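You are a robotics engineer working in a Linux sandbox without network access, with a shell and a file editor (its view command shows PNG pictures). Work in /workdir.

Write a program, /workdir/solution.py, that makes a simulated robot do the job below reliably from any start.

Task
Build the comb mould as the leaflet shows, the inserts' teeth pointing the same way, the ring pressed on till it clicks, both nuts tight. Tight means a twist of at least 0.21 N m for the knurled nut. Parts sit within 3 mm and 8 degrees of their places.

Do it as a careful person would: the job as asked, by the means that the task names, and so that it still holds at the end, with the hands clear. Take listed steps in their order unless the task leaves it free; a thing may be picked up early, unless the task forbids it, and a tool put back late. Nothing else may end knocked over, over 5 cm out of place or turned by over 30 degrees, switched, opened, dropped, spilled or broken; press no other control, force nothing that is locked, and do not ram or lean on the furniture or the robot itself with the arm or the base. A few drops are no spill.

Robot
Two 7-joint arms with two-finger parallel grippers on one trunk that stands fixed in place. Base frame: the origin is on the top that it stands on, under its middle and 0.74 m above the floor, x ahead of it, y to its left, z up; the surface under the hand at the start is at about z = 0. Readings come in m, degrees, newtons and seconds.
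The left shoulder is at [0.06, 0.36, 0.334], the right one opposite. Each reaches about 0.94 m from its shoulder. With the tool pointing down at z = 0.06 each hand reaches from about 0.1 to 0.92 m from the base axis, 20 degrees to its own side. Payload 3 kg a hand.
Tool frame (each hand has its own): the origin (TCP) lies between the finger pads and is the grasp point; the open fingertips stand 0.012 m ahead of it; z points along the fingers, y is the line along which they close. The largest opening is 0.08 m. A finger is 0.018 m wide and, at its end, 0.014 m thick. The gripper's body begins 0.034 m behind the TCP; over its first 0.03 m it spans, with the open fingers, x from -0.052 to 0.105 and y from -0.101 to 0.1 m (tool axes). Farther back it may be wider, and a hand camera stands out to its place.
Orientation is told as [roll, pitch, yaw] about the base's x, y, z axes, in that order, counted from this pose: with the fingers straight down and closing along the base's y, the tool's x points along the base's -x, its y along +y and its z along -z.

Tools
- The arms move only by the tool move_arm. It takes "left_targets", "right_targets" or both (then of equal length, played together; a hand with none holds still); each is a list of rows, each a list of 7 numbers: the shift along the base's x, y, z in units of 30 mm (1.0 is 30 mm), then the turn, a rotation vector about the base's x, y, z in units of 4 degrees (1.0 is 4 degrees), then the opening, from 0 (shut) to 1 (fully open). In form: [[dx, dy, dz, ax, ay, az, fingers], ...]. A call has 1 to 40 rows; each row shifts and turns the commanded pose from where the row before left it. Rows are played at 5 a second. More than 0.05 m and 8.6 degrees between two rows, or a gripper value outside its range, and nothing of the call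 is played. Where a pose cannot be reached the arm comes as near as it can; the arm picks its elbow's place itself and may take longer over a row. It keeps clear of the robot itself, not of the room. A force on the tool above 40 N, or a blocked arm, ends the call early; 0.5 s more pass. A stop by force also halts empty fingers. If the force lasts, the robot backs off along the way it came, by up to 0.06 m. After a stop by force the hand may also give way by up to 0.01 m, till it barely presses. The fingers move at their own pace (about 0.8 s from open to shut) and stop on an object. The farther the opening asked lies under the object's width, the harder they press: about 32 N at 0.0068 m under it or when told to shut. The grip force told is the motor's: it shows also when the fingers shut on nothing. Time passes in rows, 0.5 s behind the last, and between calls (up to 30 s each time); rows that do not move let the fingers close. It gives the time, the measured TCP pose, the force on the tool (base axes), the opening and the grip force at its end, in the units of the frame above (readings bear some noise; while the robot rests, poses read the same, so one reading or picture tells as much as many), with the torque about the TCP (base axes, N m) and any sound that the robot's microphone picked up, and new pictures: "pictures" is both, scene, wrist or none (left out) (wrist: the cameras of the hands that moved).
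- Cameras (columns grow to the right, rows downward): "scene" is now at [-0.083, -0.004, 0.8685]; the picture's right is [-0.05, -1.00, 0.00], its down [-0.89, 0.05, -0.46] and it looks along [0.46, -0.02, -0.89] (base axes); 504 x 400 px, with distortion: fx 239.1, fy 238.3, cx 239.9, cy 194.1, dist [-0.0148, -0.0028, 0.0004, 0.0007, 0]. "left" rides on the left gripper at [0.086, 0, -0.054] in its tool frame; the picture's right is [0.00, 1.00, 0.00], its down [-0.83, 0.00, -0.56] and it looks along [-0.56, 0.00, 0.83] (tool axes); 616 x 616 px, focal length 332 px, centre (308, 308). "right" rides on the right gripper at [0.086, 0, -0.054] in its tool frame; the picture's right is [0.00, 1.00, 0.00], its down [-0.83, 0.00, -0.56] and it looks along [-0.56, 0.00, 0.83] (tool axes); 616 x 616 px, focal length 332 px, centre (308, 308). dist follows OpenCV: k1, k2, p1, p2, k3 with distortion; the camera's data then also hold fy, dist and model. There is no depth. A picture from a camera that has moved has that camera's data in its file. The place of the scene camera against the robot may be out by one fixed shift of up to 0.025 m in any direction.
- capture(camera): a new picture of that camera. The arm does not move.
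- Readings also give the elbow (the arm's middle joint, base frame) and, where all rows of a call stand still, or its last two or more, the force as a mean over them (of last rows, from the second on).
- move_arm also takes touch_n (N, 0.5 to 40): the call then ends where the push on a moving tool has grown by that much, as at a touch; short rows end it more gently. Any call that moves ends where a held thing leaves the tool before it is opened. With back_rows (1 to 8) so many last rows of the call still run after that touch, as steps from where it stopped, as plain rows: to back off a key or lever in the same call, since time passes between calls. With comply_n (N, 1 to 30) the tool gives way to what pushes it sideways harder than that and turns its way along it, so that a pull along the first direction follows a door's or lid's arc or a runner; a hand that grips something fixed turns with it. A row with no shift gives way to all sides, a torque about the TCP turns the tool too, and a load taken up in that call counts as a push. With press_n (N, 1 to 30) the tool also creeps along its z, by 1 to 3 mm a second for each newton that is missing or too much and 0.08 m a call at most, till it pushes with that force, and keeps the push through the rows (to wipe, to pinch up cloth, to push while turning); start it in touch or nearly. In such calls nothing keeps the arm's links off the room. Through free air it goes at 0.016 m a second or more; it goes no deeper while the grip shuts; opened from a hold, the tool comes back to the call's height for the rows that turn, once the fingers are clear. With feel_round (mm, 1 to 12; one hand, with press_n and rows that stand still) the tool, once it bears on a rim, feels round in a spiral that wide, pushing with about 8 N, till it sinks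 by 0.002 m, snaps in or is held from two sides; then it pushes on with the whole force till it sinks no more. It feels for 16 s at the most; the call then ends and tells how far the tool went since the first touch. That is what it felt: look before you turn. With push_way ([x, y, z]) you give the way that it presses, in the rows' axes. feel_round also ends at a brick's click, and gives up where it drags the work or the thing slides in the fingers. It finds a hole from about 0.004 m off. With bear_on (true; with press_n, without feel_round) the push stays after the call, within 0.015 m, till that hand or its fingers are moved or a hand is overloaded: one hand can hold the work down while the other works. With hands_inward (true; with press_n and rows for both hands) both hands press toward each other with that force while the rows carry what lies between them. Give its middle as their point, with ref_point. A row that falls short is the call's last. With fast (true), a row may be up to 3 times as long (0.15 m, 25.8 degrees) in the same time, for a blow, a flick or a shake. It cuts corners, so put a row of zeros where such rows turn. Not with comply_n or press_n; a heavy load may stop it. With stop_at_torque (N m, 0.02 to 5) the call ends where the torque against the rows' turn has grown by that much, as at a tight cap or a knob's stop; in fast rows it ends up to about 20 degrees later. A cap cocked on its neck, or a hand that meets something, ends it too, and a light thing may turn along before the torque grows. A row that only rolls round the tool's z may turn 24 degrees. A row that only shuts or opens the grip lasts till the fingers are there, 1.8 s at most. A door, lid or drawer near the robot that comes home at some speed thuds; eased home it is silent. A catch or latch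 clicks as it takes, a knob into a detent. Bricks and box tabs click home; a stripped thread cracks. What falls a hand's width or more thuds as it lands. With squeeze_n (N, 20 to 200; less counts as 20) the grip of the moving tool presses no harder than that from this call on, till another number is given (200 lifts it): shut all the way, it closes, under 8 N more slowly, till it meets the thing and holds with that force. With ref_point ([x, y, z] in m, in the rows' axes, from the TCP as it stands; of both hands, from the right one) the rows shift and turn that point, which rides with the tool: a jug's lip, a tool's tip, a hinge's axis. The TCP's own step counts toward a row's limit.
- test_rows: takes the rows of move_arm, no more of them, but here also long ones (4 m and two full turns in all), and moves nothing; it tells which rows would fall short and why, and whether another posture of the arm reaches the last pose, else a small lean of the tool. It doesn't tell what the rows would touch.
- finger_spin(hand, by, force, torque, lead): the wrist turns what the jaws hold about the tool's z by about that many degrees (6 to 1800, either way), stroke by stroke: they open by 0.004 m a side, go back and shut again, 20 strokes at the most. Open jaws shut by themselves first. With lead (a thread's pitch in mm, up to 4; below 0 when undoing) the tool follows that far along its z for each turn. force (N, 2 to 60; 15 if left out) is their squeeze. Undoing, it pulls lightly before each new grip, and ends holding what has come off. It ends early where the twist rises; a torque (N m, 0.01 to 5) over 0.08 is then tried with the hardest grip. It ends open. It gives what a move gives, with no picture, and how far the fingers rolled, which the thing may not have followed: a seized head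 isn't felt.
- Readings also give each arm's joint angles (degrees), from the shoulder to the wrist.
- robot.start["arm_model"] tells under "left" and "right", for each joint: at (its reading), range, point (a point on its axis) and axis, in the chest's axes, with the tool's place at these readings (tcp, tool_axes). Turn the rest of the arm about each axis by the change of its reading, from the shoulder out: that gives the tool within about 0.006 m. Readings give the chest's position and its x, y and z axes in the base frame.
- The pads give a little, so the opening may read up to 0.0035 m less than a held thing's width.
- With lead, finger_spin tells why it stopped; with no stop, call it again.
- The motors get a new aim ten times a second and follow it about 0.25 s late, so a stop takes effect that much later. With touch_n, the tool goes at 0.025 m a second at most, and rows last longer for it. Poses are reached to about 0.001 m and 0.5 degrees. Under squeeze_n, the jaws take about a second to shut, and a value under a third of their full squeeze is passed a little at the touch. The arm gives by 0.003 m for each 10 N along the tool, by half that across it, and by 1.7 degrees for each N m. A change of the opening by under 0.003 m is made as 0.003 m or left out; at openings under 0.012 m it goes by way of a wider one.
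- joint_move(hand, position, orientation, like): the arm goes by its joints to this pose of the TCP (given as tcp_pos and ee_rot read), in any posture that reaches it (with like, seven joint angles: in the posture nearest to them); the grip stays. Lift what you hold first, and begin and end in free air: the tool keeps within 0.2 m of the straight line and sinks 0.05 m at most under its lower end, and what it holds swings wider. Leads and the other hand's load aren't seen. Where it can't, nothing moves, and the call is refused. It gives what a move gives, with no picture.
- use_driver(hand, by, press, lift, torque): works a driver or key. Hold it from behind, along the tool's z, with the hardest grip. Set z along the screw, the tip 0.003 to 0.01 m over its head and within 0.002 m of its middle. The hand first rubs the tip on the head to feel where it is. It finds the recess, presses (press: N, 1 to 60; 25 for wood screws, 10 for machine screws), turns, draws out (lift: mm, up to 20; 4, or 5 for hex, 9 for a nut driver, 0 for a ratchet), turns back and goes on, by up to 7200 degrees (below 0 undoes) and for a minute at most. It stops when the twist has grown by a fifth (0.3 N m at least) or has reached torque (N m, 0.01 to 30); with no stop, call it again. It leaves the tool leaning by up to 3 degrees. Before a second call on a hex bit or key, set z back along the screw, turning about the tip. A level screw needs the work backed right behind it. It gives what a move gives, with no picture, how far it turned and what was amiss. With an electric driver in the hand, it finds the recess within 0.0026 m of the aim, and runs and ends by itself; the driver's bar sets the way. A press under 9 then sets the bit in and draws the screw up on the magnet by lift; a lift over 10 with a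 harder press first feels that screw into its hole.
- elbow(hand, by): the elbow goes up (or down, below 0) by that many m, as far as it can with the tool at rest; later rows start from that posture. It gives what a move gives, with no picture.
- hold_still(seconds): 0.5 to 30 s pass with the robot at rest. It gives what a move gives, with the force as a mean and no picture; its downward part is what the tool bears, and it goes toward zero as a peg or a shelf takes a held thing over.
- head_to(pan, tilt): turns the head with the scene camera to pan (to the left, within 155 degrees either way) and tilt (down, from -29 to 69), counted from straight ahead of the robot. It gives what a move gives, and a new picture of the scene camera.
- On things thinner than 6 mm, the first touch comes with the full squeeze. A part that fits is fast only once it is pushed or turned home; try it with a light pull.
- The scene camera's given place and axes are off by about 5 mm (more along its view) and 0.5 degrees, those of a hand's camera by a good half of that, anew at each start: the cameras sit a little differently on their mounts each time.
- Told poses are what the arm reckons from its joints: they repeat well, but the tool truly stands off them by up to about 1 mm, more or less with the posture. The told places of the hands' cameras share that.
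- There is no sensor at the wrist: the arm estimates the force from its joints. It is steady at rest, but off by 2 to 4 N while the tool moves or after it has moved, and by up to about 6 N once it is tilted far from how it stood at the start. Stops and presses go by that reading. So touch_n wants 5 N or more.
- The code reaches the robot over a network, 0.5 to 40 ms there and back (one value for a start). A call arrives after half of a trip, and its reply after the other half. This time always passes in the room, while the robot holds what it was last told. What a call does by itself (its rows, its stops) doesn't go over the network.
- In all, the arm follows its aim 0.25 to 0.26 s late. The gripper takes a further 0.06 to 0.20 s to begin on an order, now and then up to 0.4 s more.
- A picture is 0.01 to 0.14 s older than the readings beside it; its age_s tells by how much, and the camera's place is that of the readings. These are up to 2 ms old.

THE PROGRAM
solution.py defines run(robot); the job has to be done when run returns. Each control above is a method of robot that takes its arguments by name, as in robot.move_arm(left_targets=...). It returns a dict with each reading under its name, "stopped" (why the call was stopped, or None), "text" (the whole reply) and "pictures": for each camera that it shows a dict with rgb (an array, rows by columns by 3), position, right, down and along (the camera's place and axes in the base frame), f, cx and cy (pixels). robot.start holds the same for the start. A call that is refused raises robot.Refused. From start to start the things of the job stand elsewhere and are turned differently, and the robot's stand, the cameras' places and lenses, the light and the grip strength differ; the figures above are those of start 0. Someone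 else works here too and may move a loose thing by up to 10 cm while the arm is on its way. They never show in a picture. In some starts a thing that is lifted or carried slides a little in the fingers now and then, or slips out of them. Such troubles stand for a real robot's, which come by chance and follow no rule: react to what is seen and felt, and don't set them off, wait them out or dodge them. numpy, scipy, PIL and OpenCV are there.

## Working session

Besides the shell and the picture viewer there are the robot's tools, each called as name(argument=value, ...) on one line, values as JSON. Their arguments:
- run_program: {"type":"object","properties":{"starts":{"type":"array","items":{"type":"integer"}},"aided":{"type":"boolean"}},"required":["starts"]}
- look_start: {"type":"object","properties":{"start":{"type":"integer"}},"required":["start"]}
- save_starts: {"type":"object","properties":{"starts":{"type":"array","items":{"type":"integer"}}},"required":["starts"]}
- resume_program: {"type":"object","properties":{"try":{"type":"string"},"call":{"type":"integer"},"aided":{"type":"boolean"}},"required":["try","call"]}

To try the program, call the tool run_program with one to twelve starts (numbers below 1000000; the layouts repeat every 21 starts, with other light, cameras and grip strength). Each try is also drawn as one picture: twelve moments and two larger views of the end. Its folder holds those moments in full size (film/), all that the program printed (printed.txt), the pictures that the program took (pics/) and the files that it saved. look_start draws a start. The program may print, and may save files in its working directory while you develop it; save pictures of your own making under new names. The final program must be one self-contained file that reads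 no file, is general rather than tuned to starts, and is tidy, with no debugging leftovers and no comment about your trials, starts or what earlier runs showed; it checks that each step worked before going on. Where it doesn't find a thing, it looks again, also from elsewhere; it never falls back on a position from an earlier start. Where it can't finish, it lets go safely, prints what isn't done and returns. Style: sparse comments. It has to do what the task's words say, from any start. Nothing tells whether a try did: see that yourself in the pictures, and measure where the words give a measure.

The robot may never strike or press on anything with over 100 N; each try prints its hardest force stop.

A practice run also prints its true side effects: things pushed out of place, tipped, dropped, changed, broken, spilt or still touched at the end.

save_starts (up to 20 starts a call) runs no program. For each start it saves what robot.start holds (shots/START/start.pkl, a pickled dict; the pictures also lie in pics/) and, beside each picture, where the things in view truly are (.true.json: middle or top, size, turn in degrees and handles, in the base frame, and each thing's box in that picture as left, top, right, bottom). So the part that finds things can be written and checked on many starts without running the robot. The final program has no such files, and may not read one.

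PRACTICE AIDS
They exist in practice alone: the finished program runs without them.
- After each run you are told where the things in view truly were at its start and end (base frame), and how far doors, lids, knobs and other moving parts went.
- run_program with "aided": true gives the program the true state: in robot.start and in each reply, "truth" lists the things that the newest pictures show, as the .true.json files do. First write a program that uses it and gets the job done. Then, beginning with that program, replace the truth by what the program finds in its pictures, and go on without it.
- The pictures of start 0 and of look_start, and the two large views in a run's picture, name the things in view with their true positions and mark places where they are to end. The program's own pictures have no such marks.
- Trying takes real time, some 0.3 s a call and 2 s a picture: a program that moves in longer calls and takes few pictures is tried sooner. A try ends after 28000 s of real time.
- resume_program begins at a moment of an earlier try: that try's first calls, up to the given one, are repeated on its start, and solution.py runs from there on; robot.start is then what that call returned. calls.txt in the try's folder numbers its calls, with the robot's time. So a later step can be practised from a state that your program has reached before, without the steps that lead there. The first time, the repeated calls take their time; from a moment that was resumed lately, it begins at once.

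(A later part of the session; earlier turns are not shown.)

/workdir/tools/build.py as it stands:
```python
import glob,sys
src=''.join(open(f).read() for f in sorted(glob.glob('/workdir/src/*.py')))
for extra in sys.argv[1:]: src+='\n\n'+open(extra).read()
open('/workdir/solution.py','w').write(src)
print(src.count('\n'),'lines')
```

```bash
cd /workdir && cat src/i_do.py; cat exp/debug.py exp/drop.py; cat tools/plan_all.sh
```

```text
# ---------------------------------------------------------------- handling parts

TIGHT, PITCH, STROKE = 0.21, 1.25, 130
# How far above its seat a part that has to be made fast comes to rest.
FASTENED = {"ring": 0.003, "nut": 0.007}
CLOSE_UP = (8, 6, 4, 3, 2, 2)


def posture_for(arm, pose):
    q, valid = arm.chain.solve(pose[None])
    if not valid[0]:
        raise Trouble(f"a place is out of the {arm.name} arm's reach")
    return q[0]


def glances(cell, arm, pose, offsets, back=True):
    """Views from the reachable offsets (towards the camera, sideways, up) and at last from the tool pose itself."""
    q = posture_for(arm, pose)
    aside, valid = arm.chain.solve(np.array([shift(*d) @ pose for d in apply(turn(z=yaw_of(pose)), np.array(offsets))]), q)
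    postures = [*aside[valid & (cell.space(arm).room(aside, arm.boxes()) > 0.012)]] + [q] * back
    views = []
    for posture in postures:
        arm.travel(posture)
        views.append(arm.look())
    return views


def gone(view, thing, others):
    """Should the view show the thing, and doesn't?"""
    return len(outline(view, thing, others)[0]) > 30 and edge_scores([view], thing, thing.pose[None], others)[0] < FOUND / 2


def reach_for(cell, thing, grasp):
    """Measures the part from close by and brings the open fingers down around it."""
    arm, planned, rise = grasp.arm, thing.pose, rise_at(cell, thing, thing.pose)
    local = grasp.tool @ shift(y=grasp.side)
    cell.other(arm).park()
    arm.set_fingers(opening_for(grasp))
    views = glances(cell, arm, up(planned @ local, rise, thing.footing), [(-0.06, 0, 0.04)])
    search(views, thing, 0.01, 12, cell.obstacles())
    spread = sigma(5, 0.7, 0.1, 5) if thing.on_bench else sigma(5, 1, 2, 5)
    rating = confirm(views, thing, cell.obstacles(), spread=spread, reaches=CLOSE_UP)
    if rating < 0.85 * FOUND or gone(views[-1], thing, cell.obstacles()):
        thing.pose = planned
        cell.lose(thing, "isn't where it was")
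    thing.level()
    if thing.spins:
        thing.pose = shift(*(thing.pose - planned)[:3, 3]) @ planned
    if np.abs(apply(thing.pose @ local, CORNERS * 0.05) - apply(planned @ local, CORNERS * 0.05)).max() > 0.005:
        raise Trouble(f"the {thing.kind} has moved a little")
    above = arm.q
    arm.go(up(thing.pose @ local, rise - 0.005, thing.footing))
    if not arm.move(thing.pose @ local, pace=0.005, touch_n=10):
        arm.chain.shun(above)
        cell.lose(thing, "or something near it was in the fingers' way")


def take(cell, plan):
    arm, thing, grasp = plan.grasp.arm, plan.thing, plan.grasp
    thing.pose = plan.pose
    reach_for(cell, thing, grasp)
    arm.set_fingers(0.0)
    note("held", round(arm.opening * 1e3, 1), round(grasp.width * 1e3, 1))
    if abs(arm.opening - grasp.width) > 0.004:
        arm.set_fingers(opening_for(grasp))
        cell.lose(thing, "didn't come between the fingers")
    along, _, deep = (inv(arm.tool) @ thing.pose @ grasp.tool)[:3, 3]
    arm.load, arm.grip = thing, shift(along, 0, deep) @ inv(grasp.tool)
    arm.grasp = grasp._replace(tool=inv(arm.grip), side=0.0)


def shove(cell, thing):
    push, way = shove_plan(cell, thing)
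    reach_for(cell, thing, push)
    arm, begin = push.arm, push.arm.tool
    arm.move(shift(*way) @ arm.aim, pace=0.004, touch_n=15)
    back = shift(*-0.004 * unit(way))
    thing.pose = back @ shift(*(arm.tool - begin)[:3, 3] * (1, 1, 0)) @ thing.pose
    arm.go(back @ arm.aim)
    arm.rise()


def check_grip(cell, arm, view):
    """Measures how the load sits between the fingers; tells whether it has slid."""
    thing, view = arm.load, copy.copy(view)
    thing.pose, view.blind = view.tool @ inv(arm.grasp.tool), view.blind[:5]
    if thing.kind == "spring":
        view.keep_yellow()
    sway = 0.0 if thing.shape.round else 1.0
    slides = grid(span(-2 - 8 * sway, 2 + 8 * sway, 0.5), span(-4, 14, 0.5), span(-15 * sway, 15 * sway, 2.5))
    level = view.tool @ turn(y=-np.degrees(np.arcsin(-view.tool[2, 0])))
    poses = level @ np.array([shift(x * MM, 0, z * MM) @ turn(y=pitch) for x, z, pitch in slides]) @ inv(level) @ thing.pose
    size = np.linalg.norm(slides * (2, 1, 0.7), axis=1)
    scores = edge_scores([view], thing, poses, cell.obstacles()) - 0.004 * size - 0.08 * (size > 1.4)
    slid = size[scores.argmax()] > 1.4
    spread = np.r_[0.7 * MM, 0.3 * MM, 0.4 * MM, np.radians([0.3, 1.0, 0.3])]
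    if slid:
        thing.pose, spread = poses[scores.argmax()], spread * (1, 1, 3, 1, 1 + 2 * sway, 1)
    rating = confirm([view], thing, cell.obstacles(), spread=spread, axes=view.tool, reaches=CLOSE_UP[2:])
    arm.grip = inv(view.tool) @ thing.pose
    note("grip %.2f" % rating, slides[scores.argmax()] if slid else "", arm.grip @ arm.grasp.tool)
    if slid:
        arm.grasp = arm.grasp._replace(tool=inv(arm.grip))
    return slid


def put_down(cell, arm, step):
    """Sets the load down on a free spot of the bench."""
    thing, turned = arm.load, not arm.load.upright
    arm.rise()
    place = resting_place(cell, thing, arm.grasp, step)
    arm.travel(posture_for(arm, up(place, HOVER) @ inv(arm.grip)))
    above = arm.q
    if arm.move(up(place, 0.012) @ inv(arm.grip), pace=0.005, touch_n=10):
        arm.move(up(place, -0.004) @ inv(arm.grip), pace=0.002, touch_n=6)
    height = thing.pose[2, 3] - place[2, 3]
    note("put down", height * 1e3, place[:3, 3] * 1e3)
    if height > 0.012:
        arm.chain.shun(above)
        raise Trouble("something lies on the free spot")
    arm.let_go()
    thing.pose, thing.stance = up(thing.pose, -height), arm.grasp.stance
    thing.level()
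    thing.lost, thing.staged = turned, not turned
    if turned:
        arm.move(arm.aim @ shift(z=-0.02))
    arm.rise(max(HOVER, thing.extent[2] + 0.01))


def measure_mould(cell, views, step, screens=()):
    """Brings the base, all that sits on it, and the part that carries the next one up to date."""
    base = copy.copy(cell.base)
    others = [thing for thing in (*cell.obstacles(), *screens) if thing is not cell.base]
    search(views, base, 0.004, 2, others)
    rating = confirm(views, base, others, spread=sigma(3, 0.5, 0.1, 2), reaches=CLOSE_UP)
    base.level()
    note("base %.2f" % rating, inv(cell.base.pose) @ base.pose)
    if rating < FOUND:
        cell.base.lost = True
        raise Trouble("the base isn't where it was")
    cell.place_base(base.pose)
    host = cell.things_of(step.host)[0]
    if host is not cell.base:
        rating = confirm(views, host, [cell.base, *others], spread=sigma(0.7, 0.3, 0.1, 1), reaches=CLOSE_UP[2:])
        note("host %.2f" % rating, inv(base.pose) @ host.pose)


def size_up(cell, plan, step):
    """Views of the mould from the hand that is to bring the part, while it is empty and nothing is in the way."""
    arm = plan.grasp.arm
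    cell.other(arm).park()
    arm.set_fingers(opening_for(plan.grasp))
    hover = up(seat_of(cell, step) @ turn(z=plan.yaw), OVER_STUDS - step.z * MM) @ plan.grasp.tool
    views = glances(cell, arm, hover, [(-0.05, 0.05, 0.02), (-0.03, -0.05, 0.02)])
    measure_mould(cell, views, step)
    return views


def bring_over(cell, plan, step, views):
    """Carries the load to just above its first contact; gives the plan, made anew if the load has slid."""
    arm, thing = plan.grasp.arm, plan.thing
    for _ in range(6):
        arm.rise()
        arm.travel(posture_for(arm, tool_over_seat(cell, plan, step, OVER_STUDS - step.z * MM)))
        arm.move(tool_over_seat(cell, plan, step, (step.lead + 8) * MM), touch_n=10)
        views = [*views, arm.look()]
        measure_mould(cell, views, step)
        if not check_grip(cell, arm, views[-1]):
            return plan
        plan = direct_plan(cell, thing, step, arm.grasp)
        if plan is None:
            break
    raise Trouble(f"the {thing.kind} has slid too far in the fingers")


def tool_over_seat(cell, plan, step, height):
    return up(seat_of(cell, step) @ turn(z=plan.yaw), height) @ inv(plan.grasp.arm.grip)


def lower_in(cell, plan, step, depth):
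    """Lowers the load to that height above its seat, feeling round wherever it bears on a rim."""
    arm, seat = plan.grasp.arm, seat_of(cell, step)

    def height():
        return plan.thing.pose[2, 3] - seat[2, 3]

    arm.go(tool_over_seat(cell, plan, step, (step.lead + 3) * MM))
    for force in (8, 14, 18, 22, 26):
        arm.move(up(arm.aim, (depth or -2 * MM) - height()), pace=0.002, touch_n=force)
        note("down", (inv(seat) @ plan.thing.pose)[:3, 3] * 1e3, arm.force)
        if height() < depth + (2.2 if force < 10 else 3.5) * MM:
            return
        # A light stop further down is the stud's shoulder, which only takes a firmer push.
        if force > 10 or height() > (step.lead - 6) * MM:
            reply = arm.rows(np.zeros((5, 6)), press_n=force + 2, feel_round=3, push_way=[0, 0, -1])
            note("felt", (inv(seat) @ plan.thing.pose)[:3, 3] * 1e3, (reply["stopped"] or "")[28:60])
            if height() < depth + 2.2 * MM:
                return
    raise Trouble(f"the {step.kind} doesn't go down to its seat")


def sits(cell, thing, step):
    """Is the part on its seat? If so it is noted as seated."""
    seats = spun([seat_of(cell, step)], thing.shape.period or 360)
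    seat = max(seats, key=lambda pose: pose[:2, 0] @ thing.pose[:2, 0])
    error = inv(seat) @ thing.pose
    in_place = np.abs(error[:2, 3]).max() < 2 * MM and -4 * MM < error[2, 3] < 2 * MM
    thing.seated = bool(in_place and tilt_of(error) < 4 and (thing.spins or abs(yaw_of(error)) < 5))
    note("SEAT", thing.seated, error)
    if thing.seated:
        thing.pose = seat @ flat(error)
    return thing.seated


def check_seat(cell, arm, thing, step, yaw):
    """Looks at the part that was just let go, and tells whether it sits."""
    thing.lost = True
    arm.rise()
    views = [arm.look(), *glances(cell, arm, arm.aim, [(-0.03, 0.05, 0.02), (-0.03, -0.05, 0.02)], back=False)]
    thing.pose = seat_of(cell, step) @ turn(z=yaw)
    measure_mould(cell, views, step, [thing])
    thing.pose = seat = seat_of(cell, step) @ turn(z=yaw)
    poses = np.array([up(seat, height * MM) for height in span(-1, step.lead + 2, 0.5)])
    thing.pose = poses[edge_scores(views, thing, poses, cell.obstacles()).argmax()]
    rating = confirm(views, thing, cell.obstacles(), spread=sigma(1, 1, 2, 3), reaches=CLOSE_UP)
    note("seen %.2f" % rating)
    if rating < 0.9 * FOUND:
        cell.lose(thing, "isn't on its seat")
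    thing.lost = False
    return sits(cell, thing, step)


def press_ring(cell, arm):
    """Pushes the ring down, harder each time, till it is heard to click."""
    for force in (14, 22, 30, 30):
        if not cell.clicks:
            arm.rows(np.zeros((12, 6)), press_n=force)
            note("press", force, arm.tool[2, 3] * 1e3, cell.clicks)
    return bool(cell.clicks)


def stroke(arm, axis, grip, twist):
    """One turn of the wrist on the nut; tells what stopped it, if anything.

    The wrist is wound back first, since near its limit the elbow would swing out.
    """
    arm.go(axis @ turn(z=yaw_of(arm.tool @ DOWN)) @ DOWN)
    sense = np.sign(arm.chain.frames(arm.q)[0, 6, 2, 2])
    back = STROKE / 2 + sense * (15 - np.degrees(arm.q[6]))
    arm.rows([(0, 0, 0, 0, 0, back / 4 / 14)] * 14)
    reply = arm.call("finger_spin", hand=arm.name, by=STROKE, force=grip, torque=twist, lead=PITCH)
    arm.fingers = arm.grasp.width + FINGER_GAP
    note("spun", np.degrees(arm.q).astype(int), (arm.tool - axis)[:3, 3] * 1e3, reply["fingers rolled"], reply["stopped"])
    return reply["stopped"]


def run_down(cell, arm, step):
    """Spins the nut down its stud and pulls it up; tells whether it is tight."""
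    axis = shift(*arm.tool[:2, 3], (seat_of(cell, step) @ inv(arm.grip))[2, 3] + 0.002)

    def spin(grips, twist):
        stops = (stroke(arm, axis, grip, twist) for grip in grips)
        return "torque asked for" in next(filter(None, stops), "")

    arm.let_go()
    spin([20] * 18 + [60] * 6, 1.4 * TIGHT)
    # Weak fingers slip on the knurl before they reach the higher twist; the lower one then has to be met.
    return spin([60], 2.1 * TIGHT) or spin([60] * 6, 1.2 * TIGHT)


def started(cell, thing, step):
    """Is it a ring or a nut that is on already, and needs only to be made fast?"""
    error = inv(seat_of(cell, step)) @ thing.pose
    return step.kind in FASTENED and np.hypot(*error[:2, 3]) < 3 * MM and error[2, 3] < 9 * MM and tilt_of(error) < 10


def set_in(cell, plan, step):
    arm, thing = plan.grasp.arm, plan.thing
    views = [] if started(cell, thing, step) else size_up(cell, plan, step)
    take(cell, plan)
    if views:
        plan = bring_over(cell, plan, step, views)
        cell.clicks = 0
        lower_in(cell, plan, step, FASTENED.get(step.kind, plan.drop))
    fast = press_ring(cell, arm) if step.kind == "ring" else run_down(cell, arm, step) if step.kind == "nut" else True
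    arm.let_go()
    thing.seated = check_seat(cell, arm, thing, step, plan.yaw) and fast
    return thing.seated


def advance(cell, step):
    """Makes one move towards the step; tells whether the step is done."""
    seat_line = np.array([up(seat_of(cell, step), h * MM)[:3, 3] for h in span(0, step.lead, 4)])
    if cell.base.lost:
        cell.look_for(cell.base, seat_line)
        return False
    for arm in cell.arms:
        if arm.load:
            put_down(cell, arm, step)
        arm.rise()
    checkpoint(cell, step)
    loose = [thing for thing in cell.things_of(step.kind) if not thing.seated]
    for thing in loose:
        if thing.lost:
            cell.look_for(thing, seat_line)
            if step.kind not in FASTENED and sits(cell, thing, step):
                return True
    loose = [t for t in loose if cell.over_mould(t.pose)] or [t for t in loose if not t.upright] or loose
    direct = min(filter(None, (direct_plan(cell, thing, step) for thing in loose)), key=lambda p: p.cost, default=None)
    fetch = None
    if direct is None or direct.cost > DEAR and not (direct.thing.staged or started(cell, direct.thing, step)):
        fetch = min(filter(None, (fetch_plan(cell, thing) for thing in loose)), key=lambda p: p.cost, default=None)
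    plan = fetch or direct
    note("==", step.kind, "shove" if plan is None else ("fetch" if fetch else "direct", plan.grasp.arm.name, round(float(plan.cost), 1), plan.drop, int(np.degrees(np.arcsin((plan.pose @ plan.grasp.tool)[2, 0])))))
    if plan is None:
        shove(cell, loose[0])
    elif fetch:
        take(cell, fetch)
    return bool(plan and not fetch and set_in(cell, plan, step))


def attempt(action, tries):
    """Repeats the action till it tells of success."""
    for _ in range(tries):
        try:
            if action():
                return True
        except Trouble as trouble:
            print(f"Trying again: {trouble}.")
    return False


def withdraw(cell):
    for arm in cell.arms:
        if arm.load:
            put_down(cell, arm, next(step for step in STEPS if step.kind == arm.load.kind))
        arm.rise()
        arm.park()
    return True


def build(cell, steps):
    left = list(itertools.dropwhile(lambda step: attempt(lambda: advance(cell, step), 14), steps))
    attempt(lambda: withdraw(cell), 4)
    print("Not done: " + ", ".join(step.kind for step in left) + "." if left else "The mould is built.")


def run(robot):
    cell = Cell(robot)
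    if attempt(cell.survey, 3):
        build(cell, STEPS)
    else:
        print("Nothing is done: the bench couldn't be looked over.")


import pickle,time,os,traceback,base64
np.set_printoptions(precision=1,suppress=True,linewidth=170)
_CROPS=[]; _LOG=[]; _NOTES=[]; _N=[0]; _STATES={}; _ON=[False]
def _fmt(x):
    if isinstance(x,np.ndarray) and x.shape==(4,4): return '(%.1f %.1f %.1f|%.1f %.1f %.1f)'%(*x[:3,3]*1e3,*np.degrees(rotvec_of(x)))
    return '%.3g'%x if isinstance(x,float) else str(x)
_T=[0]; _Q={}
def note(*a): _NOTES.append('%d %.0fs '%(_N[0],_T[0])+' '.join(map(_fmt,a)))
_print=print
def print(*a): note('PRINT',*a); _print(_N[0],*a)
def checkpoint(cell,step):
    T=cell.things; idx=lambda t:None if t is None else [x is t for x in T].index(True)
    _STATES[_N[0]]=dict(step=STEPS.index(step),things=[(t.kind,t.pose,t.stance,t.seated,t.lost) for t in T],
        tape=cell.tape.pose,leaflet=cell.leaflet.pose,model=cell.robot.start['arm_model'],
        arms=[dict(error=a.eye.error,sighted=a.eye.sighted,load=idx(a.load),grasp=a.grasp and tuple(a.grasp)[1:],
                   own={k:getattr(a,k) for k in ('bias','fingers','parked','aim','mount','grip')}) for a in cell.arms])
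    note('checkpoint',step.kind)
def _restore(robot,S):
    robot.start=dict(robot.start,arm_model=S['model'])
    pic=dict(right=[1,0,0],down=[0,1,0],along=[0,0,1],position=[0,0,0],f=1,cx=1,cy=1,rgb=np.zeros((4,4,3)))
    robot.start['pictures']=dict(left=pic,right=pic); c=Cell(robot); T=[]
    c.tape=Thing('tape',S['tape'],tape_shape()); c.leaflet=Thing('leaflet',S['leaflet'],leaflet_shape()); c.surveyed=True
    for k,p,st,se,m in S['things']:
        t=Thing(k,p,stance=UPRIGHT if st is None else st); t.seated=se; T.append(t); c.things.append(t); t.lost=m
        if k=='base': c.base=t
    for a,d in zip(c.arms,S['arms']):
        a.eye.error,a.eye.sighted=d['error'],d['sighted']; a.__dict__.update(d['own']); a.read(robot.start)
        a.load=None if d['load'] is None else T[d['load']]; a.grasp=d['grasp'] and Grasp(a,*d['grasp'])
    for a in c.arms: a.chain.fence(JAMB@inv(c.tape.pose))
    _ON[0]=True
    return c
def _overlay(view,t,others,size=250):
    uv=np.clip(view.project(apply(t.pose,t.shape.rows[:,:3])),0,615); c=(uv.max(0)+uv.min(0))/2
    r=np.ptp(uv,axis=0).max()/2+22; s=size/2/r
    M=np.array([[-s,0,size/2+s*c[0]],[0,-s,size/2+s*c[1]]])
    im=cv2.warpAffine(view.rgb,M,(size,size),flags=cv2.INTER_CUBIC); im=(255*(im/255.)**.65).astype('u1')
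    for q in view.project(apply(t.pose,outline(view,t,others)[0]))@M[:,:2].T+M[:,2]: cv2.circle(im,tuple((q*16).astype(int)),9,(255,0,255),-1,cv2.LINE_AA,4)
    return im
_confirm=confirm
def _pack(v): return dict(call=getattr(v,'call',0),told=v.told,mount=v.mount,blind=v.blind,error=v.eye.error.copy(),focal=v.focal,middle=v.middle)
def confirm(views,thing,others,**how):
    before=thing.pose.copy(); r=_confirm(views,thing,others,**how)
    if _ON[0]:
        _LOG.append(dict(call=_N[0],kind=thing.kind,stance=thing.stance,before=before,after=thing.pose.copy(),rating=r,how=how,views=[_pack(v) for v in views],others=[(o.kind,o.pose.copy()) for o in others if o is not thing]))
        if 'spread' in how and 'axes' not in how and how['spread'][0]>.004 and 'reaches' in how: note('see',thing.kind,'%.2f'%r,thing.pose[:3,3]*1e3)
    return r
_look=Arm.look
def _lk(self):
    v=_look(self); v.call=_N[0]; return v
Arm.look=_lk
_survey=Cell.survey
def _sv(self):
    _survey(self); _ON[0]=True; note('found',len(self.things),[(a.eye.error[:3]*1e3,a.bias[:3,3]*1e3) for a in self.arms]); return True
Cell.survey=_sv
_CELL=[None]; _init=Cell.__init__
def _in(self,r): _CELL[0]=self; _init(self,r)
Cell.__init__=_in
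class _Count:
    def __init__(s,r): s._r=r; s.start=r.start; s.Refused=r.Refused
    def __getattr__(s,k):
        f=getattr(s._r,k)
        def g(**a):
            _N[0]+=1; r=f(**a); _T[0]=r.get('time_s',_T[0])
            st=r.get('stopped') or ''
            if k=='joint_move':
                got=np.array(r[a['hand']+'_joint angles'])
                if np.abs(got-a['like']).max()>7: note('stopped DEVIATES',a['hand'],'from',_Q.get(a['hand']),'asked',np.array(a['like']),'got',got)
            for h in HANDS:
                if h+'_joint angles' in r: _Q[h]=np.array(r[h+'_joint angles'])
            if st and (not ('touch_n' in a or 'press_n' in a or k=='finger_spin') or any(w in st for w in ('limit','blocked','40 N'))): note('stopped',k,{x:a[x] for x in ('touch_n','press_n') if x in a},st[:170],r.get('left_joint angles'),r.get('right_joint angles'))
            if 'left_joint angles' in r and _CELL[0] and hasattr(_CELL[0],'arms') and r['left_joint angles'][0]>np.degrees(_CELL[0].arms[0].chain.high[0])+2.5: note('stopped J1',k,r['left_joint angles'])
            extra=[l for l in r.get('text','').split('\n') if 'sound' in l or 'heard' in l]
            if extra: note('SOUND',extra)
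            return r
        return g
_run=run
_RESUME=None
def _experiment(cell,S): build(cell,STEPS[S['step']:])
def run(robot):
    t=time.time(); robot=_Count(robot)
    try:
        if _RESUME:
            _N[0],S=pickle.loads(base64.b64decode(_RESUME)); _experiment(_restore(robot,S),S)
        else: _run(robot)
    except SystemExit: pass
    except Exception: print(traceback.format_exc()[-700:])
    _print('done',[t.kind[:3] for t in _CELL[0].things if not t.seated],[t.kind for t in _CELL[0].things if t.lost])
    pickle.dump((_LOG,_STATES),open('log.pkl','wb')); open('notes.txt','w').write('\n'.join(_NOTES)+'\n'); _print('real s',round(time.time()-t))

# test fixture: lets parts go on the way, to practise the recovery
_DROPPED=set(); _STOCK=[0]
_KINDS=None
_bring=bring_over
def bring_over(cell,plan,step,views):
    arm,th=plan.grasp.arm,plan.thing
    rng=np.random.default_rng(int(abs(cell.arms[0].eye.error[0])*1e9)+STEPS.index(step))
    if id(th) not in _DROPPED and (_KINDS is None or th.kind in _KINDS) and rng.random()<_SHARE:
        _DROPPED.add(id(th)); arm.rise()
        goal=tool_over_seat(cell,plan,step,OVER_STUDS-step.z*MM); sp=cell.space(arm)
        for i in range(40):
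            d=turn(z=rng.uniform(0,360))[:3,0]; r=rng.uniform(.02,.17); v=rng.uniform(.01,.035)
            z=0 if r<.12 else -rng.uniform(0,.04)
            P=np.array([shift(*(d*(r+v*(2-k))+Z*z))@goal for k in range(6)]); q,ok=arm.chain.solve(P)
            if ok.all() and sp.room(q,arm.boxes()).min()>.012 and abs(q[:,2]).max()<.1: break
        else: return _bring(cell,plan,step,views)
        arm.travel(q[0]); w=(arm.grasp.width+.008)/.08
        arm.load=None; arm.fingers=w*.08
        arm.call('move_arm',None,**{arm.name+'_targets':[[*map(float,-d*v/.03),0,0,0,0 if k<2 else w] for k in range(5)]})
        th.pose=P[2]@arm.grip; note('SLIP test',th.kind,(inv(cell.base.pose)@th.pose)[:3,3]*1e3,v*5)
        cell.lose(th,'was let go')
    return _bring(cell,plan,step,views)
_stock=Cell.take_stock
def _ts(self,views,spots):
    lost=[t for t in self.things if t.lost]
    data=dict(spots=spots,lost=[(t.kind,t.pose) for t in lost],others=[(t.kind,t.pose,t.stance,t.seated) for t in self.obstacles()],
        views=[dict(_pack(v),jpg=cv2.imencode('.jpg',v.rgb,[1,97])[1]) for v in views])
    _stock(self,views,spots)
    data['after']=[(t.kind,t.pose,t.stance,t.lost) for t in lost]
    for t in lost:
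        if not t.lost: note('FOUND',t.kind,'stance',round(tilt_of(t.stance)),'lean',round(tilt_of(t.footing)),(inv(self.base.pose)@t.footing)[:3,3]*1e3)
    if _STOCK[0]<40: pickle.dump(data,open('stock_%04d.pkl'%_N[0],'wb')); _STOCK[0]+=1
Cell.take_stock=_ts
_look_for=Cell.look_for
_FAILS=[0]
def _lf(self,thing,more):
    try: _look_for(self,thing,more)
    except Trouble as t:
        if "can't be found" in str(t): print(t); raise SystemExit
        raise
Cell.look_for=_lf
_SHARE=0.5
cd /workdir/tools; python -c "import dev"; (OMP_NUM_THREADS=1 python t_plan.py 0 1 2 3 4 5 6 7 8 9 10 > /tmp/p1.txt 2>&1 &  sleep 2; OMP_NUM_THREADS=1 python t_plan.py 11 12 13 14 15 16 17 18 19 20 > /tmp/p2.txt 2>&1; wait); cat /tmp/p1.txt /tmp/p2.txt | sed -E 's/ [a-z]{3,4}:[lr][0-9.]+(t[0-9]+)?(d[0-9]+)?//g' | cut -c1-420
```

```bash
cd /workdir && nproc && free -g | head -2 && time bash tools/plan_all.sh; python tools/build.py exp/debug.py && wc solution.py; cat tools/sum.py
```

```text
2
               total        used        free      shared  buff/cache   available
Mem:               3           0           3           0           0           3
0  [cavi [0.3  0.12] SHOVE r t0 s0 [-0.   -0.04  0.  ] r t0 s0 0.5 -> [0.28 0.02]](10s) [copp [0.14 0.2 ] SHOVE r t-25 s0 [-0.02 -0.01  0.  ] l t52 s0 3.3 -> [0.32 0.06]](10s) [top [0.74 0.26] l t35 s0 2.4 -> [0.28 0.02]] [ring [ 0.86 -0.05] r t25 s0 1.3 -> [ 0.56 -0.1 ]] [nut [0.82 0.05] l t14 s0 1.1 -> [ 0.52 -0.1 ]] 26
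1  [top [0.81 0.3 ] l t25 s9 4.9 -> [0.3  0.05]] [spru [0.85 0.  ] l t35 s0 1.5 -> [0.65 0.13]] [ring [0.84 0.1 ] l t14 s0 1.1 -> [0.65 0.13]] 6
2  [spri [0.37 0.38] r t14 s0 1.3 -> [0.29 0.17]] [bras [0.35 0.44] l t14 s0 1.1 -> [0.29 0.17]] [copp [0.26 0.31] r t14 s0 1.5 -> [0.29 0.21]] 6
3  [copp [0.07 0.09] r t-25 s0 4.7 -> [0.33 0.09]] [top [0.8  0.28] l t14 s0 3.7 -> [ 0.49 -0.18]] [ring [ 0.84 -0.18] r t14 s0 0.9 -> [ 0.53 -0.14]] 8
4  [top [0.76 0.11] l t0 s0 0.5 -> [ 0.41 -0.06]] [spru [0.78 0.21] l t14 s0 1.4 -> [ 0.45 -0.02]] 4
5  [spac [0.17 0.23] l t45 s0 2.8 -> [ 0.36 -0.14]] [bras [ 0.52 -0.07] r t0 s0 0.6 -> [ 0.32 -0.1 ]] [copp [ 0.08 -0.1 ] l t-14 s0 2.3 -> [ 0.32 -0.1 ]] 6
6  [bras [0.24 0.33] r t25 s0 1.5 -> [0.43 0.19]] [nut [ 0.4  -0.25] l t-14 s0 1.5 -> [0.49 0.08]] 5
7  [bush [0.9  0.23] l t45 s0 5.6 -> [ 0.49 -0.06]] [ring [ 0.82 -0.03] r t14 s0 1.0 -> [ 0.45 -0.06]] [nut [ 0.9  -0.11] r t35 s0 1.5 -> [ 0.49 -0.06]] 6
8  [spri [0.11 0.06] r t25 s0 1.3 -> [0.33 0.02]] [spri [ 0.15 -0.07] l t14 s0 1.1 -> [0.33 0.02]] [cavi [0.31 0.16] SHOVE r t0 s0 [-0.07 -0.    0.  ] r t14 s0 3.2 -> [0.26 0.02]](8s) [copp [ 0.16 -0.21] l t35 s0 2.2 -> [0.33 0.02]] [spru [ 0.87 -0.02] r t35 s0 1.8 -> [ 0.49 -0.11]] [nut [0.72 0.25] l t25 s0 1.6 -> [ 0.49 -0.11]] 18
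9  [spri [0.11 0.05] r t25 s0 1.6 -> [0.45 0.02]] [bush [ 0.87 -0.05] r t35 s0 2.0 -> [0.49 0.02]] [top [0.85 0.15] l t14 s0 1.1 -> [0.41 0.02]] [spru [ 0.79 -0.03] r t14 s0 1.1 -> [0.49 0.02]] [ring [ 0.84 -0.11] r t14 s0 1.0 -> [ 0.49 -0.02]] 8
10  [spac [0.45 0.47] l t0 s0 0.5 -> [0.51 0.39]] [bras [0.34 0.4 ] r t14 s0 1.3 -> [0.48 0.19]] [bush [ 0.34 -0.25] l t-14 s0 1.5 -> [0.46 0.17]] [ring [ 0.15 -0.28] r t52 s0 5.5 -> [ 0.18 -0.  ]] 9
11  [bush [0.83 0.03] l t14 s0 1.2 -> [ 0.64 -0.07]] [bush [0.9  0.13] l t35 s0 2.7 -> [ 0.64 -0.07]] 5
12  [spri [0.49 0.52] l t0 s0 0.7 -> [0.41 0.05]] 4
13  [spac [0.09 0.06] r t35 s0 1.7 -> [ 0.22 -0.04]] [bras [0.12 0.13] r t14 s0 1.2 -> [0.28 0.18]] 5
14  [ejec [ 0.29 -0.22] r t14 s0 1.5 -> [0.24 0.01]] [cavi [0.19 0.16] r t14 s0 3.6 -> [0.24 0.01]] [bras [ 0.1  -0.02] r t52 s0 3.0 -> [0.24 0.01]] [copp [ 0.15 -0.15] (24.1) r t35 s0 1.6 -> [ 0.47 -0.07]] [bush [ 0.81 -0.02] r t14 s0 1.0 -> [ 0.51 -0.07]] 6
15  [cavi [0.55 0.36] SHOVE l t-14 s0 [-0.02 -0.    0.  ] l t0 s0 1.5 -> [ 0.65 -0.03]](8s) 10
16  [bras [0.2  0.33] l t52 s0 3.8 -> [0.46 0.11]] [nut [ 0.12 -0.22] l t45 s0 2.0 -> [0.46 0.05]] [nut [0.12 0.04] l t25 s0 1.6 -> [0.46 0.11]] 7
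17  [ejec [ 0.11 -0.2 ] r t45 s0 3.3 -> [ 0.51 -0.18]] [bras [ 0.21 -0.26] r t45 s0 2.2 -> [ 0.55 -0.06]] [bush [0.84 0.05] l t25 s0 2.2 -> [0.55 0.14]] [top [0.69 0.18] (12.4) l t0 s0 1.2 -> [0.67 0.1 ]] [nut [0.76 0.03] r t14 s0 0.9 -> [0.47 0.02]] 6
18  [cavi [0.21 0.15] r t0 s0 2.1 -> [0.21 0.06]] [copp [0.38 0.14] r t0 s0 0.9 -> [0.33 0.06]] [ring [0.88 0.24] l t25 s0 1.8 -> [ 0.49 -0.1 ]] [nut [ 0.87 -0.1 ] r t25 s0 1.2 -> [ 0.53 -0.1 ]] 7
19  [copp [0.27 0.17] r t0 s0 0.7 -> [0.33 0.05]] [top [0.85 0.2 ] l t14 s0 2.1 -> [0.81 0.13]] 4
20  [cavi [0.18 0.23] r t25 s0 1.9 -> [0.34 0.02]] [bras [0.46 0.14] l t14 s0 2.1 -> [0.38 0.02]] [bush [0.85 0.03] l t25 s0 1.9 -> [ 0.49 -0.1 ]] 6
2121 lines
  2121  12664 103671 solution.py
# sum.py RUNPREFIX: compact digest of notes
import sys,glob,re
for run in sorted(glob.glob('/workdir/runs/'+sys.argv[1]+'*')):
    try: L=open(run+'/notes.txt').read().split('\n')
    except FileNotFoundError: print(run,'no notes'); continue
    print('#####',run.split('/')[-1],L[-2].split()[:2])
    for l in L:
        if re.search(r'PRINT|SLIP|refused|stopped|SEAT False|felt|shove|SOUND.*(thud|crack)|grip \S+ \[',l): print(' ',l[:int(sys.argv[2]) if len(sys.argv)>2 else 130].replace('PRINT Trying again:','!'))
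real	2m52.675s
user	4m46.294s
sys	0m6.388s
```

run_program(starts=[119,122,140,143,105,113,121,112])

```text
start 119: the program ran to its end; ended at 1483 s after 872 calls; force stops 0; side effects: none; picture: runs/040_start119/film.png
truly, at the start (base frame, m): mould base middle [0.44, 0.056, 0.049], turned 6.0 degrees; ejector plate middle [0.294, -0.216, 0.024], turned -145.0 degrees; spacer block middle [0.251, -0.022, 0.016], turned 71.0 degrees; return spring middle [0.14, 0.037, 0.011], turned 114.0 degrees; spacer block middle [0.226, 0.083, 0.016], turned -58.0 degrees; return spring middle [0.081, 0.122, 0.011], turned -178.0 degrees; cavity plate middle [0.194, 0.157, 0.008], turned -2.0 degrees; brass comb insert middle [0.1, -0.017, 0.007], turned 104.0 degrees; copper comb insert middle [0.148, -0.151, 0.007], turned 137.0 degrees; guide bush middle [0.813, -0.016, 0.007], turned 100.0 degrees; guide bush middle [0.527, 0.145, 0.007], turned -17.0 degrees; top plate middle [0.465, -0.17, 0.01], turned -7.0 degrees; sprue bush middle [0.651, -0.143, 0.012], turned -101.0 degrees; locating ring middle [0.804, 0.142, 0.006], turned 45.0 degrees; knurled nut middle [0.605, 0.077, 0.008], turned -132.0 degrees; knurled nut middle [0.702, 0.099, 0.008], turned 113.0 degrees
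truly, at the end (base frame, m): mould base middle [0.44, 0.056, 0.049], turned 5.0 degrees; ejector plate middle [0.44, 0.057, 0.04], turned 5.0 degrees; spacer block middle [0.375, 0.05, 0.032], turned -174.0 degrees; spacer block middle [0.506, 0.063, 0.032], turned 5.0 degrees; cavity plate middle [0.44, 0.056, 0.056], turned 5.0 degrees; guide bush middle [0.506, 0.063, 0.071], turned -6.0 degrees; guide bush middle [0.374, 0.05, 0.071], turned 66.0 degrees; top plate middle [0.44, 0.057, 0.074], turned 6.0 degrees; sprue bush middle [0.441, 0.057, 0.084], turned 82.0 degrees; locating ring middle [0.44, 0.057, 0.09], turned -89.0 degrees; knurled nut middle [0.374, 0.05, 0.092], turned -171.0 degrees; knurled nut middle [0.506, 0.063, 0.092], turned 136.0 degrees
173 Trying again: the ejector isn't where it was.
872 The mould is built.
done ['sta'] []
real s 1840

start 122: the program ran to its end; ended at 1418 s after 823 calls; force stops 0; side effects: none; picture: runs/040_start122/film.png
truly, at the start (base frame, m): mould base middle [0.317, -0.024, 0.049], turned -87.0 degrees; ejector plate middle [0.106, -0.204, 0.024], turned 82.0 degrees; spacer block middle [0.191, 0.031, 0.016], turned 41.0 degrees; return spring middle [0.633, -0.078, 0.011], turned 55.0 degrees; spacer block middle [0.117, -0.06, 0.016], turned -118.0 degrees; return spring middle [0.519, 0.144, 0.011], turned 180.0 degrees; cavity plate middle [0.203, 0.137, 0.008], turned 12.0 degrees; brass comb insert middle [0.214, -0.256, 0.007], turned 139.0 degrees; copper comb insert middle [0.416, 0.073, 0.007], turned -98.0 degrees; guide bush middle [0.843, 0.054, 0.007], turned 97.0 degrees; guide bush middle [0.458, -0.102, 0.007], turned -92.0 degrees; top plate middle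 [0.691, 0.177, 0.01], turned 64.0 degrees; locating ring middle [0.515, 0.05, 0.006], turned 32.0 degrees; knurled nut middle [0.763, 0.029, 0.008], turned 111.0 degrees; knurled nut middle [0.64, -0.143, 0.008], turned 113.0 degrees; leaflet middle [0.4, 0.326, 0.133], turned 2.0 degrees
truly, at the end (base frame, m): mould base middle [0.316, -0.024, 0.049], turned -87.0 degrees; ejector plate middle [0.316, -0.024, 0.04], turned 93.0 degrees; spacer block middle [0.319, -0.09, 0.032], turned 93.0 degrees; cavity plate middle [0.316, -0.024, 0.056], turned 93.0 degrees; top plate middle [0.317, -0.023, 0.074], turned 93.0 degrees; sprue bush middle [0.317, -0.023, 0.084], turned 39.0 degrees; locating ring middle [0.317, -0.023, 0.09], turned -25.0 degrees; knurled nut middle [0.319, -0.09, 0.092], turned -121.0 degrees; knurled nut middle [0.313, 0.042, 0.092], turned 47.0 degrees
823 The mould is built.
done ['sta'] []
real s 1856

start 140: the program ran to its end; ended at 1523 s after 886 calls; force stops 0; side effects: none; picture: runs/040_start140/film.png
truly, at the start (base frame, m): mould base middle [0.44, 0.056, 0.049], turned 6.0 degrees; ejector plate middle [0.294, -0.216, 0.024], turned -145.0 degrees; spacer block middle [0.251, -0.022, 0.016], turned 71.0 degrees; spacer block middle [0.226, 0.083, 0.016], turned -58.0 degrees; cavity plate middle [0.194, 0.157, 0.008], turned -2.0 degrees; brass comb insert middle [0.1, -0.017, 0.007], turned 104.0 degrees; copper comb insert middle [0.148, -0.151, 0.007], turned 137.0 degrees; guide bush middle [0.813, -0.016, 0.007], turned 100.0 degrees; guide bush middle [0.527, 0.145, 0.007], turned -17.0 degrees; top plate middle [0.465, -0.17, 0.01], turned -7.0 degrees; sprue bush middle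 [0.651, -0.143, 0.012], turned -101.0 degrees; locating ring middle [0.804, 0.142, 0.006], turned 45.0 degrees; knurled nut middle [0.605, 0.077, 0.008], turned -132.0 degrees; knurled nut middle [0.702, 0.099, 0.008], turned 113.0 degrees; leaflet middle [0.394, 0.321, 0.133], turned 1.0 degrees
truly, at the end (base frame, m): mould base middle [0.44, 0.056, 0.049], turned 5.0 degrees; ejector plate middle [0.44, 0.056, 0.04], turned -175.0 degrees; spacer block middle [0.374, 0.05, 0.032], turned -175.0 degrees; spacer block middle [0.506, 0.062, 0.032], turned 5.0 degrees; cavity plate middle [0.441, 0.056, 0.056], turned -175.0 degrees; guide bush middle [0.506, 0.063, 0.071], turned -5.0 degrees; guide bush middle [0.375, 0.051, 0.071], turned -113.0 degrees; top plate middle [0.441, 0.057, 0.074], turned 5.0 degrees; sprue bush middle [0.441, 0.057, 0.084], turned 112.0 degrees; locating ring middle [0.441, 0.057, 0.09], turned -109.0 degrees; knurled nut middle [0.375, 0.05, 0.092], turned 156.0 degrees; knurled nut middle [0.506, 0.062, 0.092], turned -25.0 degrees
171 Trying again: the ejector isn't where it was.
886 The mould is built.
done ['sta'] []
real s 1954

start 143: the program ran to its end; ended at 1600 s after 919 calls; force stops 0; side effects: none; picture: runs/040_start143/film.png
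truly, at the start (base frame, m): mould base middle [0.317, -0.024, 0.049], turned -87.0 degrees; ejector plate middle [0.106, -0.204, 0.024], turned 82.0 degrees; spacer block middle [0.191, 0.031, 0.016], turned 41.0 degrees; return spring middle [0.633, -0.078, 0.011], turned 55.0 degrees; spacer block middle [0.117, -0.06, 0.016], turned -118.0 degrees; return spring middle [0.519, 0.144, 0.011], turned 180.0 degrees; cavity plate middle [0.203, 0.137, 0.008], turned 12.0 degrees; brass comb insert middle [0.214, -0.256, 0.007], turned 139.0 degrees; copper comb insert middle [0.416, 0.073, 0.007], turned -98.0 degrees; guide bush middle [0.843, 0.054, 0.007], turned 97.0 degrees; guide bush middle [0.458, -0.102, 0.007], turned -92.0 degrees; top plate middle [0.691, 0.177, 0.01], turned 64.0 degrees; sprue bush middle [0.438, 0.183, 0.012], turned 104.0 degrees; locating ring middle [0.515, 0.05, 0.006], turned 32.0 degrees; knurled nut middle [0.763, 0.029, 0.008], turned 111.0 degrees; knurled nut middle [0.64, -0.143, 0.008], turned 113.0 degrees
truly, at the end (base frame, m): mould base middle [0.316, -0.024, 0.049], turned -87.0 degrees; ejector plate middle [0.316, -0.024, 0.04], turned 93.0 degrees; spacer block middle [0.319, -0.09, 0.032], turned 93.0 degrees; spacer block middle [0.312, 0.042, 0.032], turned -87.0 degrees; cavity plate middle [0.316, -0.024, 0.056], turned 93.0 degrees; top plate middle [0.316, -0.023, 0.074], turned 93.0 degrees; sprue bush middle [0.316, -0.023, 0.084], turned -8.0 degrees; locating ring middle [0.316, -0.023, 0.09], turned -167.0 degrees; knurled nut middle [0.319, -0.09, 0.092], turned -88.0 degrees; knurled nut middle [0.313, 0.042, 0.092], turned -56.0 degrees
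173 Trying again: the ejector slipped out.
237 Trying again: the spring isn't where it was.
582 Trying again: the top slipped out.
919 The mould is built.
done ['sta'] []
real s 2013

start 105: the program ran to its end; ended at 1534 s after 878 calls; force stops 0; side effects: none; picture: runs/040_start105/film.png
truly, at the start (base frame, m): mould base middle [0.519, 0.04, 0.049], turned -178.0 degrees; ejector plate middle [0.407, -0.223, 0.024], turned -178.0 degrees; spacer block middle [0.211, -0.082, 0.016], turned -74.0 degrees; return spring middle [0.52, -0.074, 0.011], turned 135.0 degrees; spacer block middle [0.109, 0.061, 0.016], turned 150.0 degrees; cavity plate middle [0.302, 0.121, 0.008], turned -180.0 degrees; brass comb insert middle [0.303, -0.28, 0.007], turned -52.0 degrees; copper comb insert middle [0.143, 0.202, 0.007], turned -67.0 degrees; guide bush middle [0.782, -0.06, 0.007], turned 174.0 degrees; top plate middle [0.74, 0.259, 0.01], turned 100.0 degrees; sprue bush middle [0.625, -0.064, 0.012], turned 4.0 degrees; locating ring middle [0.858, -0.048, 0.006], turned 21.0 degrees; knurled nut middle [0.819, 0.053, 0.008], turned 150.0 degrees; knurled nut middle [0.41, -0.114, 0.008], turned -156.0 degrees; leaflet middle [0.432, 0.293, 0.133], turned 1.0 degrees; bush stand middle [0.745, 0.035, 0.007], turned 0.0 degrees
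truly, at the end (base frame, m): mould base middle [0.519, 0.04, 0.049], turned -178.0 degrees; ejector plate middle [0.519, 0.039, 0.04], turned -178.0 degrees; spacer block middle [0.453, 0.037, 0.032], turned 2.0 degrees; spacer block middle [0.585, 0.041, 0.032], turned -178.0 degrees; cavity plate middle [0.519, 0.04, 0.056], turned -178.0 degrees; top plate middle [0.519, 0.039, 0.074], turned 2.0 degrees; sprue bush middle [0.52, 0.039, 0.084], turned 154.0 degrees; locating ring middle [0.519, 0.039, 0.09], turned -117.0 degrees; knurled nut middle [0.585, 0.042, 0.092], turned -151.0 degrees; knurled nut middle [0.453, 0.037, 0.092], turned -65.0 degrees
274 Trying again: the cavity isn't where it was.
878 The mould is built.
done ['sta'] []
real s 1955

start 113: the program ran to its end; ended at 1200 s after 847 calls; force stops 0; side effects: none; picture: runs/040_start113/film.png
truly, at the start (base frame, m): mould base middle [0.541, 0.04, 0.049], turned -10.0 degrees; ejector plate middle [0.314, 0.006, 0.024], turned 153.0 degrees; spacer block middle [0.459, -0.2, 0.016], turned 25.0 degrees; spacer block middle [0.148, -0.017, 0.016], turned 69.0 degrees; cavity plate middle [0.313, 0.161, 0.008], turned 3.0 degrees; brass comb insert middle [0.598, -0.147, 0.007], turned 144.0 degrees; copper comb insert middle [0.162, -0.209, 0.007], turned 84.0 degrees; guide bush middle [0.42, -0.065, 0.007], turned 71.0 degrees; guide bush middle [0.487, 0.154, 0.007], turned -9.0 degrees; top plate middle [0.731, -0.133, 0.01], turned 130.0 degrees; sprue bush middle [0.867, -0.022, 0.012], turned 15.0 degrees; locating ring middle [0.602, -0.064, 0.006], turned 18.0 degrees; knurled nut middle [0.717, 0.249, 0.008], turned 69.0 degrees; knurled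 nut middle [0.616, 0.149, 0.008], turned -140.0 degrees; leaflet middle [0.432, 0.317, 0.133], turned 1.0 degrees; bush stand middle [0.795, 0.035, 0.007], turned 0.0 degrees
truly, at the end (base frame, m): mould base middle [0.541, 0.04, 0.049], turned -10.0 degrees; ejector plate middle [0.54, 0.04, 0.04], turned -9.0 degrees; spacer block middle [0.476, 0.051, 0.032], turned 170.0 degrees; spacer block middle [0.606, 0.028, 0.032], turned 170.0 degrees; cavity plate middle [0.541, 0.04, 0.056], turned 170.0 degrees; brass comb insert middle [0.516, 0.044, 0.065], turned -9.0 degrees; copper comb insert middle [0.565, 0.036, 0.065], turned -9.0 degrees; guide bush middle [0.605, 0.029, 0.071], turned -90.0 degrees; top plate middle [0.54, 0.039, 0.074], turned -9.0 degrees; sprue bush middle [0.492, -0.104, 0.012], turned 44.0 degrees; locating ring middle [0.602, -0.064, 0.006], turned 18.0 degrees; knurled nut middle [0.717, 0.249, 0.008], turned 69.0 degrees; knurled nut middle [0.616, 0.149, 0.008], turned -140.0 degrees
115 Trying again: the spacer slipped out.
136 Trying again: the spacer isn't where it was.
445 Trying again: the copper slipped out.
643 Trying again: the sprue slipped out.
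847 Not done: sprue, ring, nut, nut.
done ['sta', 'nut', 'nut', 'rin', 'spr'] []
real s 1152

start 121: the program ran to its end; ended at 1434 s after 813 calls; force stops 0; side effects: none; picture: runs/040_start121/film.png
truly, at the start (base frame, m): mould base middle [0.286, 0.079, 0.049], turned -47.0 degrees; ejector plate middle [0.403, 0.182, 0.024], turned 130.0 degrees; spacer block middle [0.289, 0.36, 0.016], turned -70.0 degrees; return spring middle [0.377, -0.055, 0.011], turned -125.0 degrees; spacer block middle [0.439, 0.308, 0.016], turned 16.0 degrees; return spring middle [0.426, 0.082, 0.011], turned -116.0 degrees; cavity plate middle [0.639, 0.216, 0.008], turned 47.0 degrees; brass comb insert middle [0.195, 0.334, 0.007], turned -52.0 degrees; copper comb insert middle [0.524, 0.266, 0.007], turned 56.0 degrees; guide bush middle [0.14, 0.148, 0.007], turned -169.0 degrees; guide bush middle [0.178, 0.176, 0.007], turned -141.0 degrees; top plate middle [0.246, -0.134, 0.01], turned -137.0 degrees; sprue bush middle [0.422, -0.075, 0.012], turned -159.0 degrees; locating ring middle [0.287, -0.285, 0.006], turned 8.0 degrees; knurled nut middle [0.117, 0.044, 0.008], turned -113.0 degrees; knurled nut middle [0.115, -0.221, 0.008], turned 1.0 degrees
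truly, at the end (base frame, m): mould base middle [0.285, 0.079, 0.049], turned -47.0 degrees; ejector plate middle [0.285, 0.079, 0.04], turned 133.0 degrees; spacer block middle [0.33, 0.031, 0.032], turned 133.0 degrees; spacer block middle [0.241, 0.127, 0.032], turned -47.0 degrees; cavity plate middle [0.285, 0.078, 0.056], turned -47.0 degrees; top plate middle [0.286, 0.078, 0.074], turned -47.0 degrees; sprue bush middle [0.286, 0.078, 0.084], turned -157.0 degrees; locating ring middle [0.286, 0.078, 0.09], turned 97.0 degrees; knurled nut middle [0.24, 0.127, 0.092], turned 108.0 degrees; knurled nut middle [0.33, 0.031, 0.092], turned 56.0 degrees
707 Trying again: the nut slipped out.
813 The mould is built.
done ['sta'] []
real s 1928

start 112: the program ran to its end; ended at 1365 s after 783 calls; force stops 0; side effects: none; picture: runs/040_start112/film.png
truly, at the start (base frame, m): mould base middle [0.513, 0.077, 0.049], turned 154.0 degrees; ejector plate middle [0.147, -0.055, 0.024], turned -76.0 degrees; spacer block middle [0.547, -0.142, 0.016], turned 151.0 degrees; return spring middle [0.253, -0.2, 0.011], turned 124.0 degrees; spacer block middle [0.349, 0.139, 0.016], turned -27.0 degrees; return spring middle [0.25, -0.029, 0.011], turned 12.0 degrees; cavity plate middle [0.162, 0.115, 0.008], turned -104.0 degrees; brass comb insert middle [0.401, -0.146, 0.007], turned 166.0 degrees; copper comb insert middle [0.348, -0.067, 0.007], turned 159.0 degrees; guide bush middle [0.709, 0.032, 0.007], turned -11.0 degrees; guide bush middle [0.899, 0.226, 0.007], turned 81.0 degrees; top plate middle [0.713, -0.214, 0.01], turned 117.0 degrees; sprue bush middle [0.704, 0.128, 0.012], turned -75.0 degrees; locating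 ring middle [0.823, -0.032, 0.006], turned 28.0 degrees; knurled nut middle [0.897, -0.113, 0.008], turned 134.0 degrees; knurled nut middle [0.655, -0.032, 0.008], turned -86.0 degrees
truly, at the end (base frame, m): mould base middle [0.513, 0.077, 0.049], turned 154.0 degrees; ejector plate middle [0.512, 0.077, 0.04], turned -26.0 degrees; spacer block middle [0.454, 0.106, 0.032], turned 154.0 degrees; spacer block middle [0.572, 0.048, 0.032], turned 154.0 degrees; cavity plate middle [0.513, 0.077, 0.056], turned -26.0 degrees; guide bush middle [0.454, 0.106, 0.071], turned 151.0 degrees; guide bush middle [0.573, 0.049, 0.071], turned 97.0 degrees; top plate middle [0.514, 0.078, 0.074], turned 154.0 degrees; sprue bush middle [0.514, 0.078, 0.084], turned -18.0 degrees; locating ring middle [0.514, 0.078, 0.09], turned 124.0 degrees; knurled nut middle [0.572, 0.048, 0.092], turned 153.0 degrees; knurled nut middle [0.453, 0.106, 0.092], turned -39.0 degrees
783 The mould is built.
done ['sta'] []
real s 1796
```

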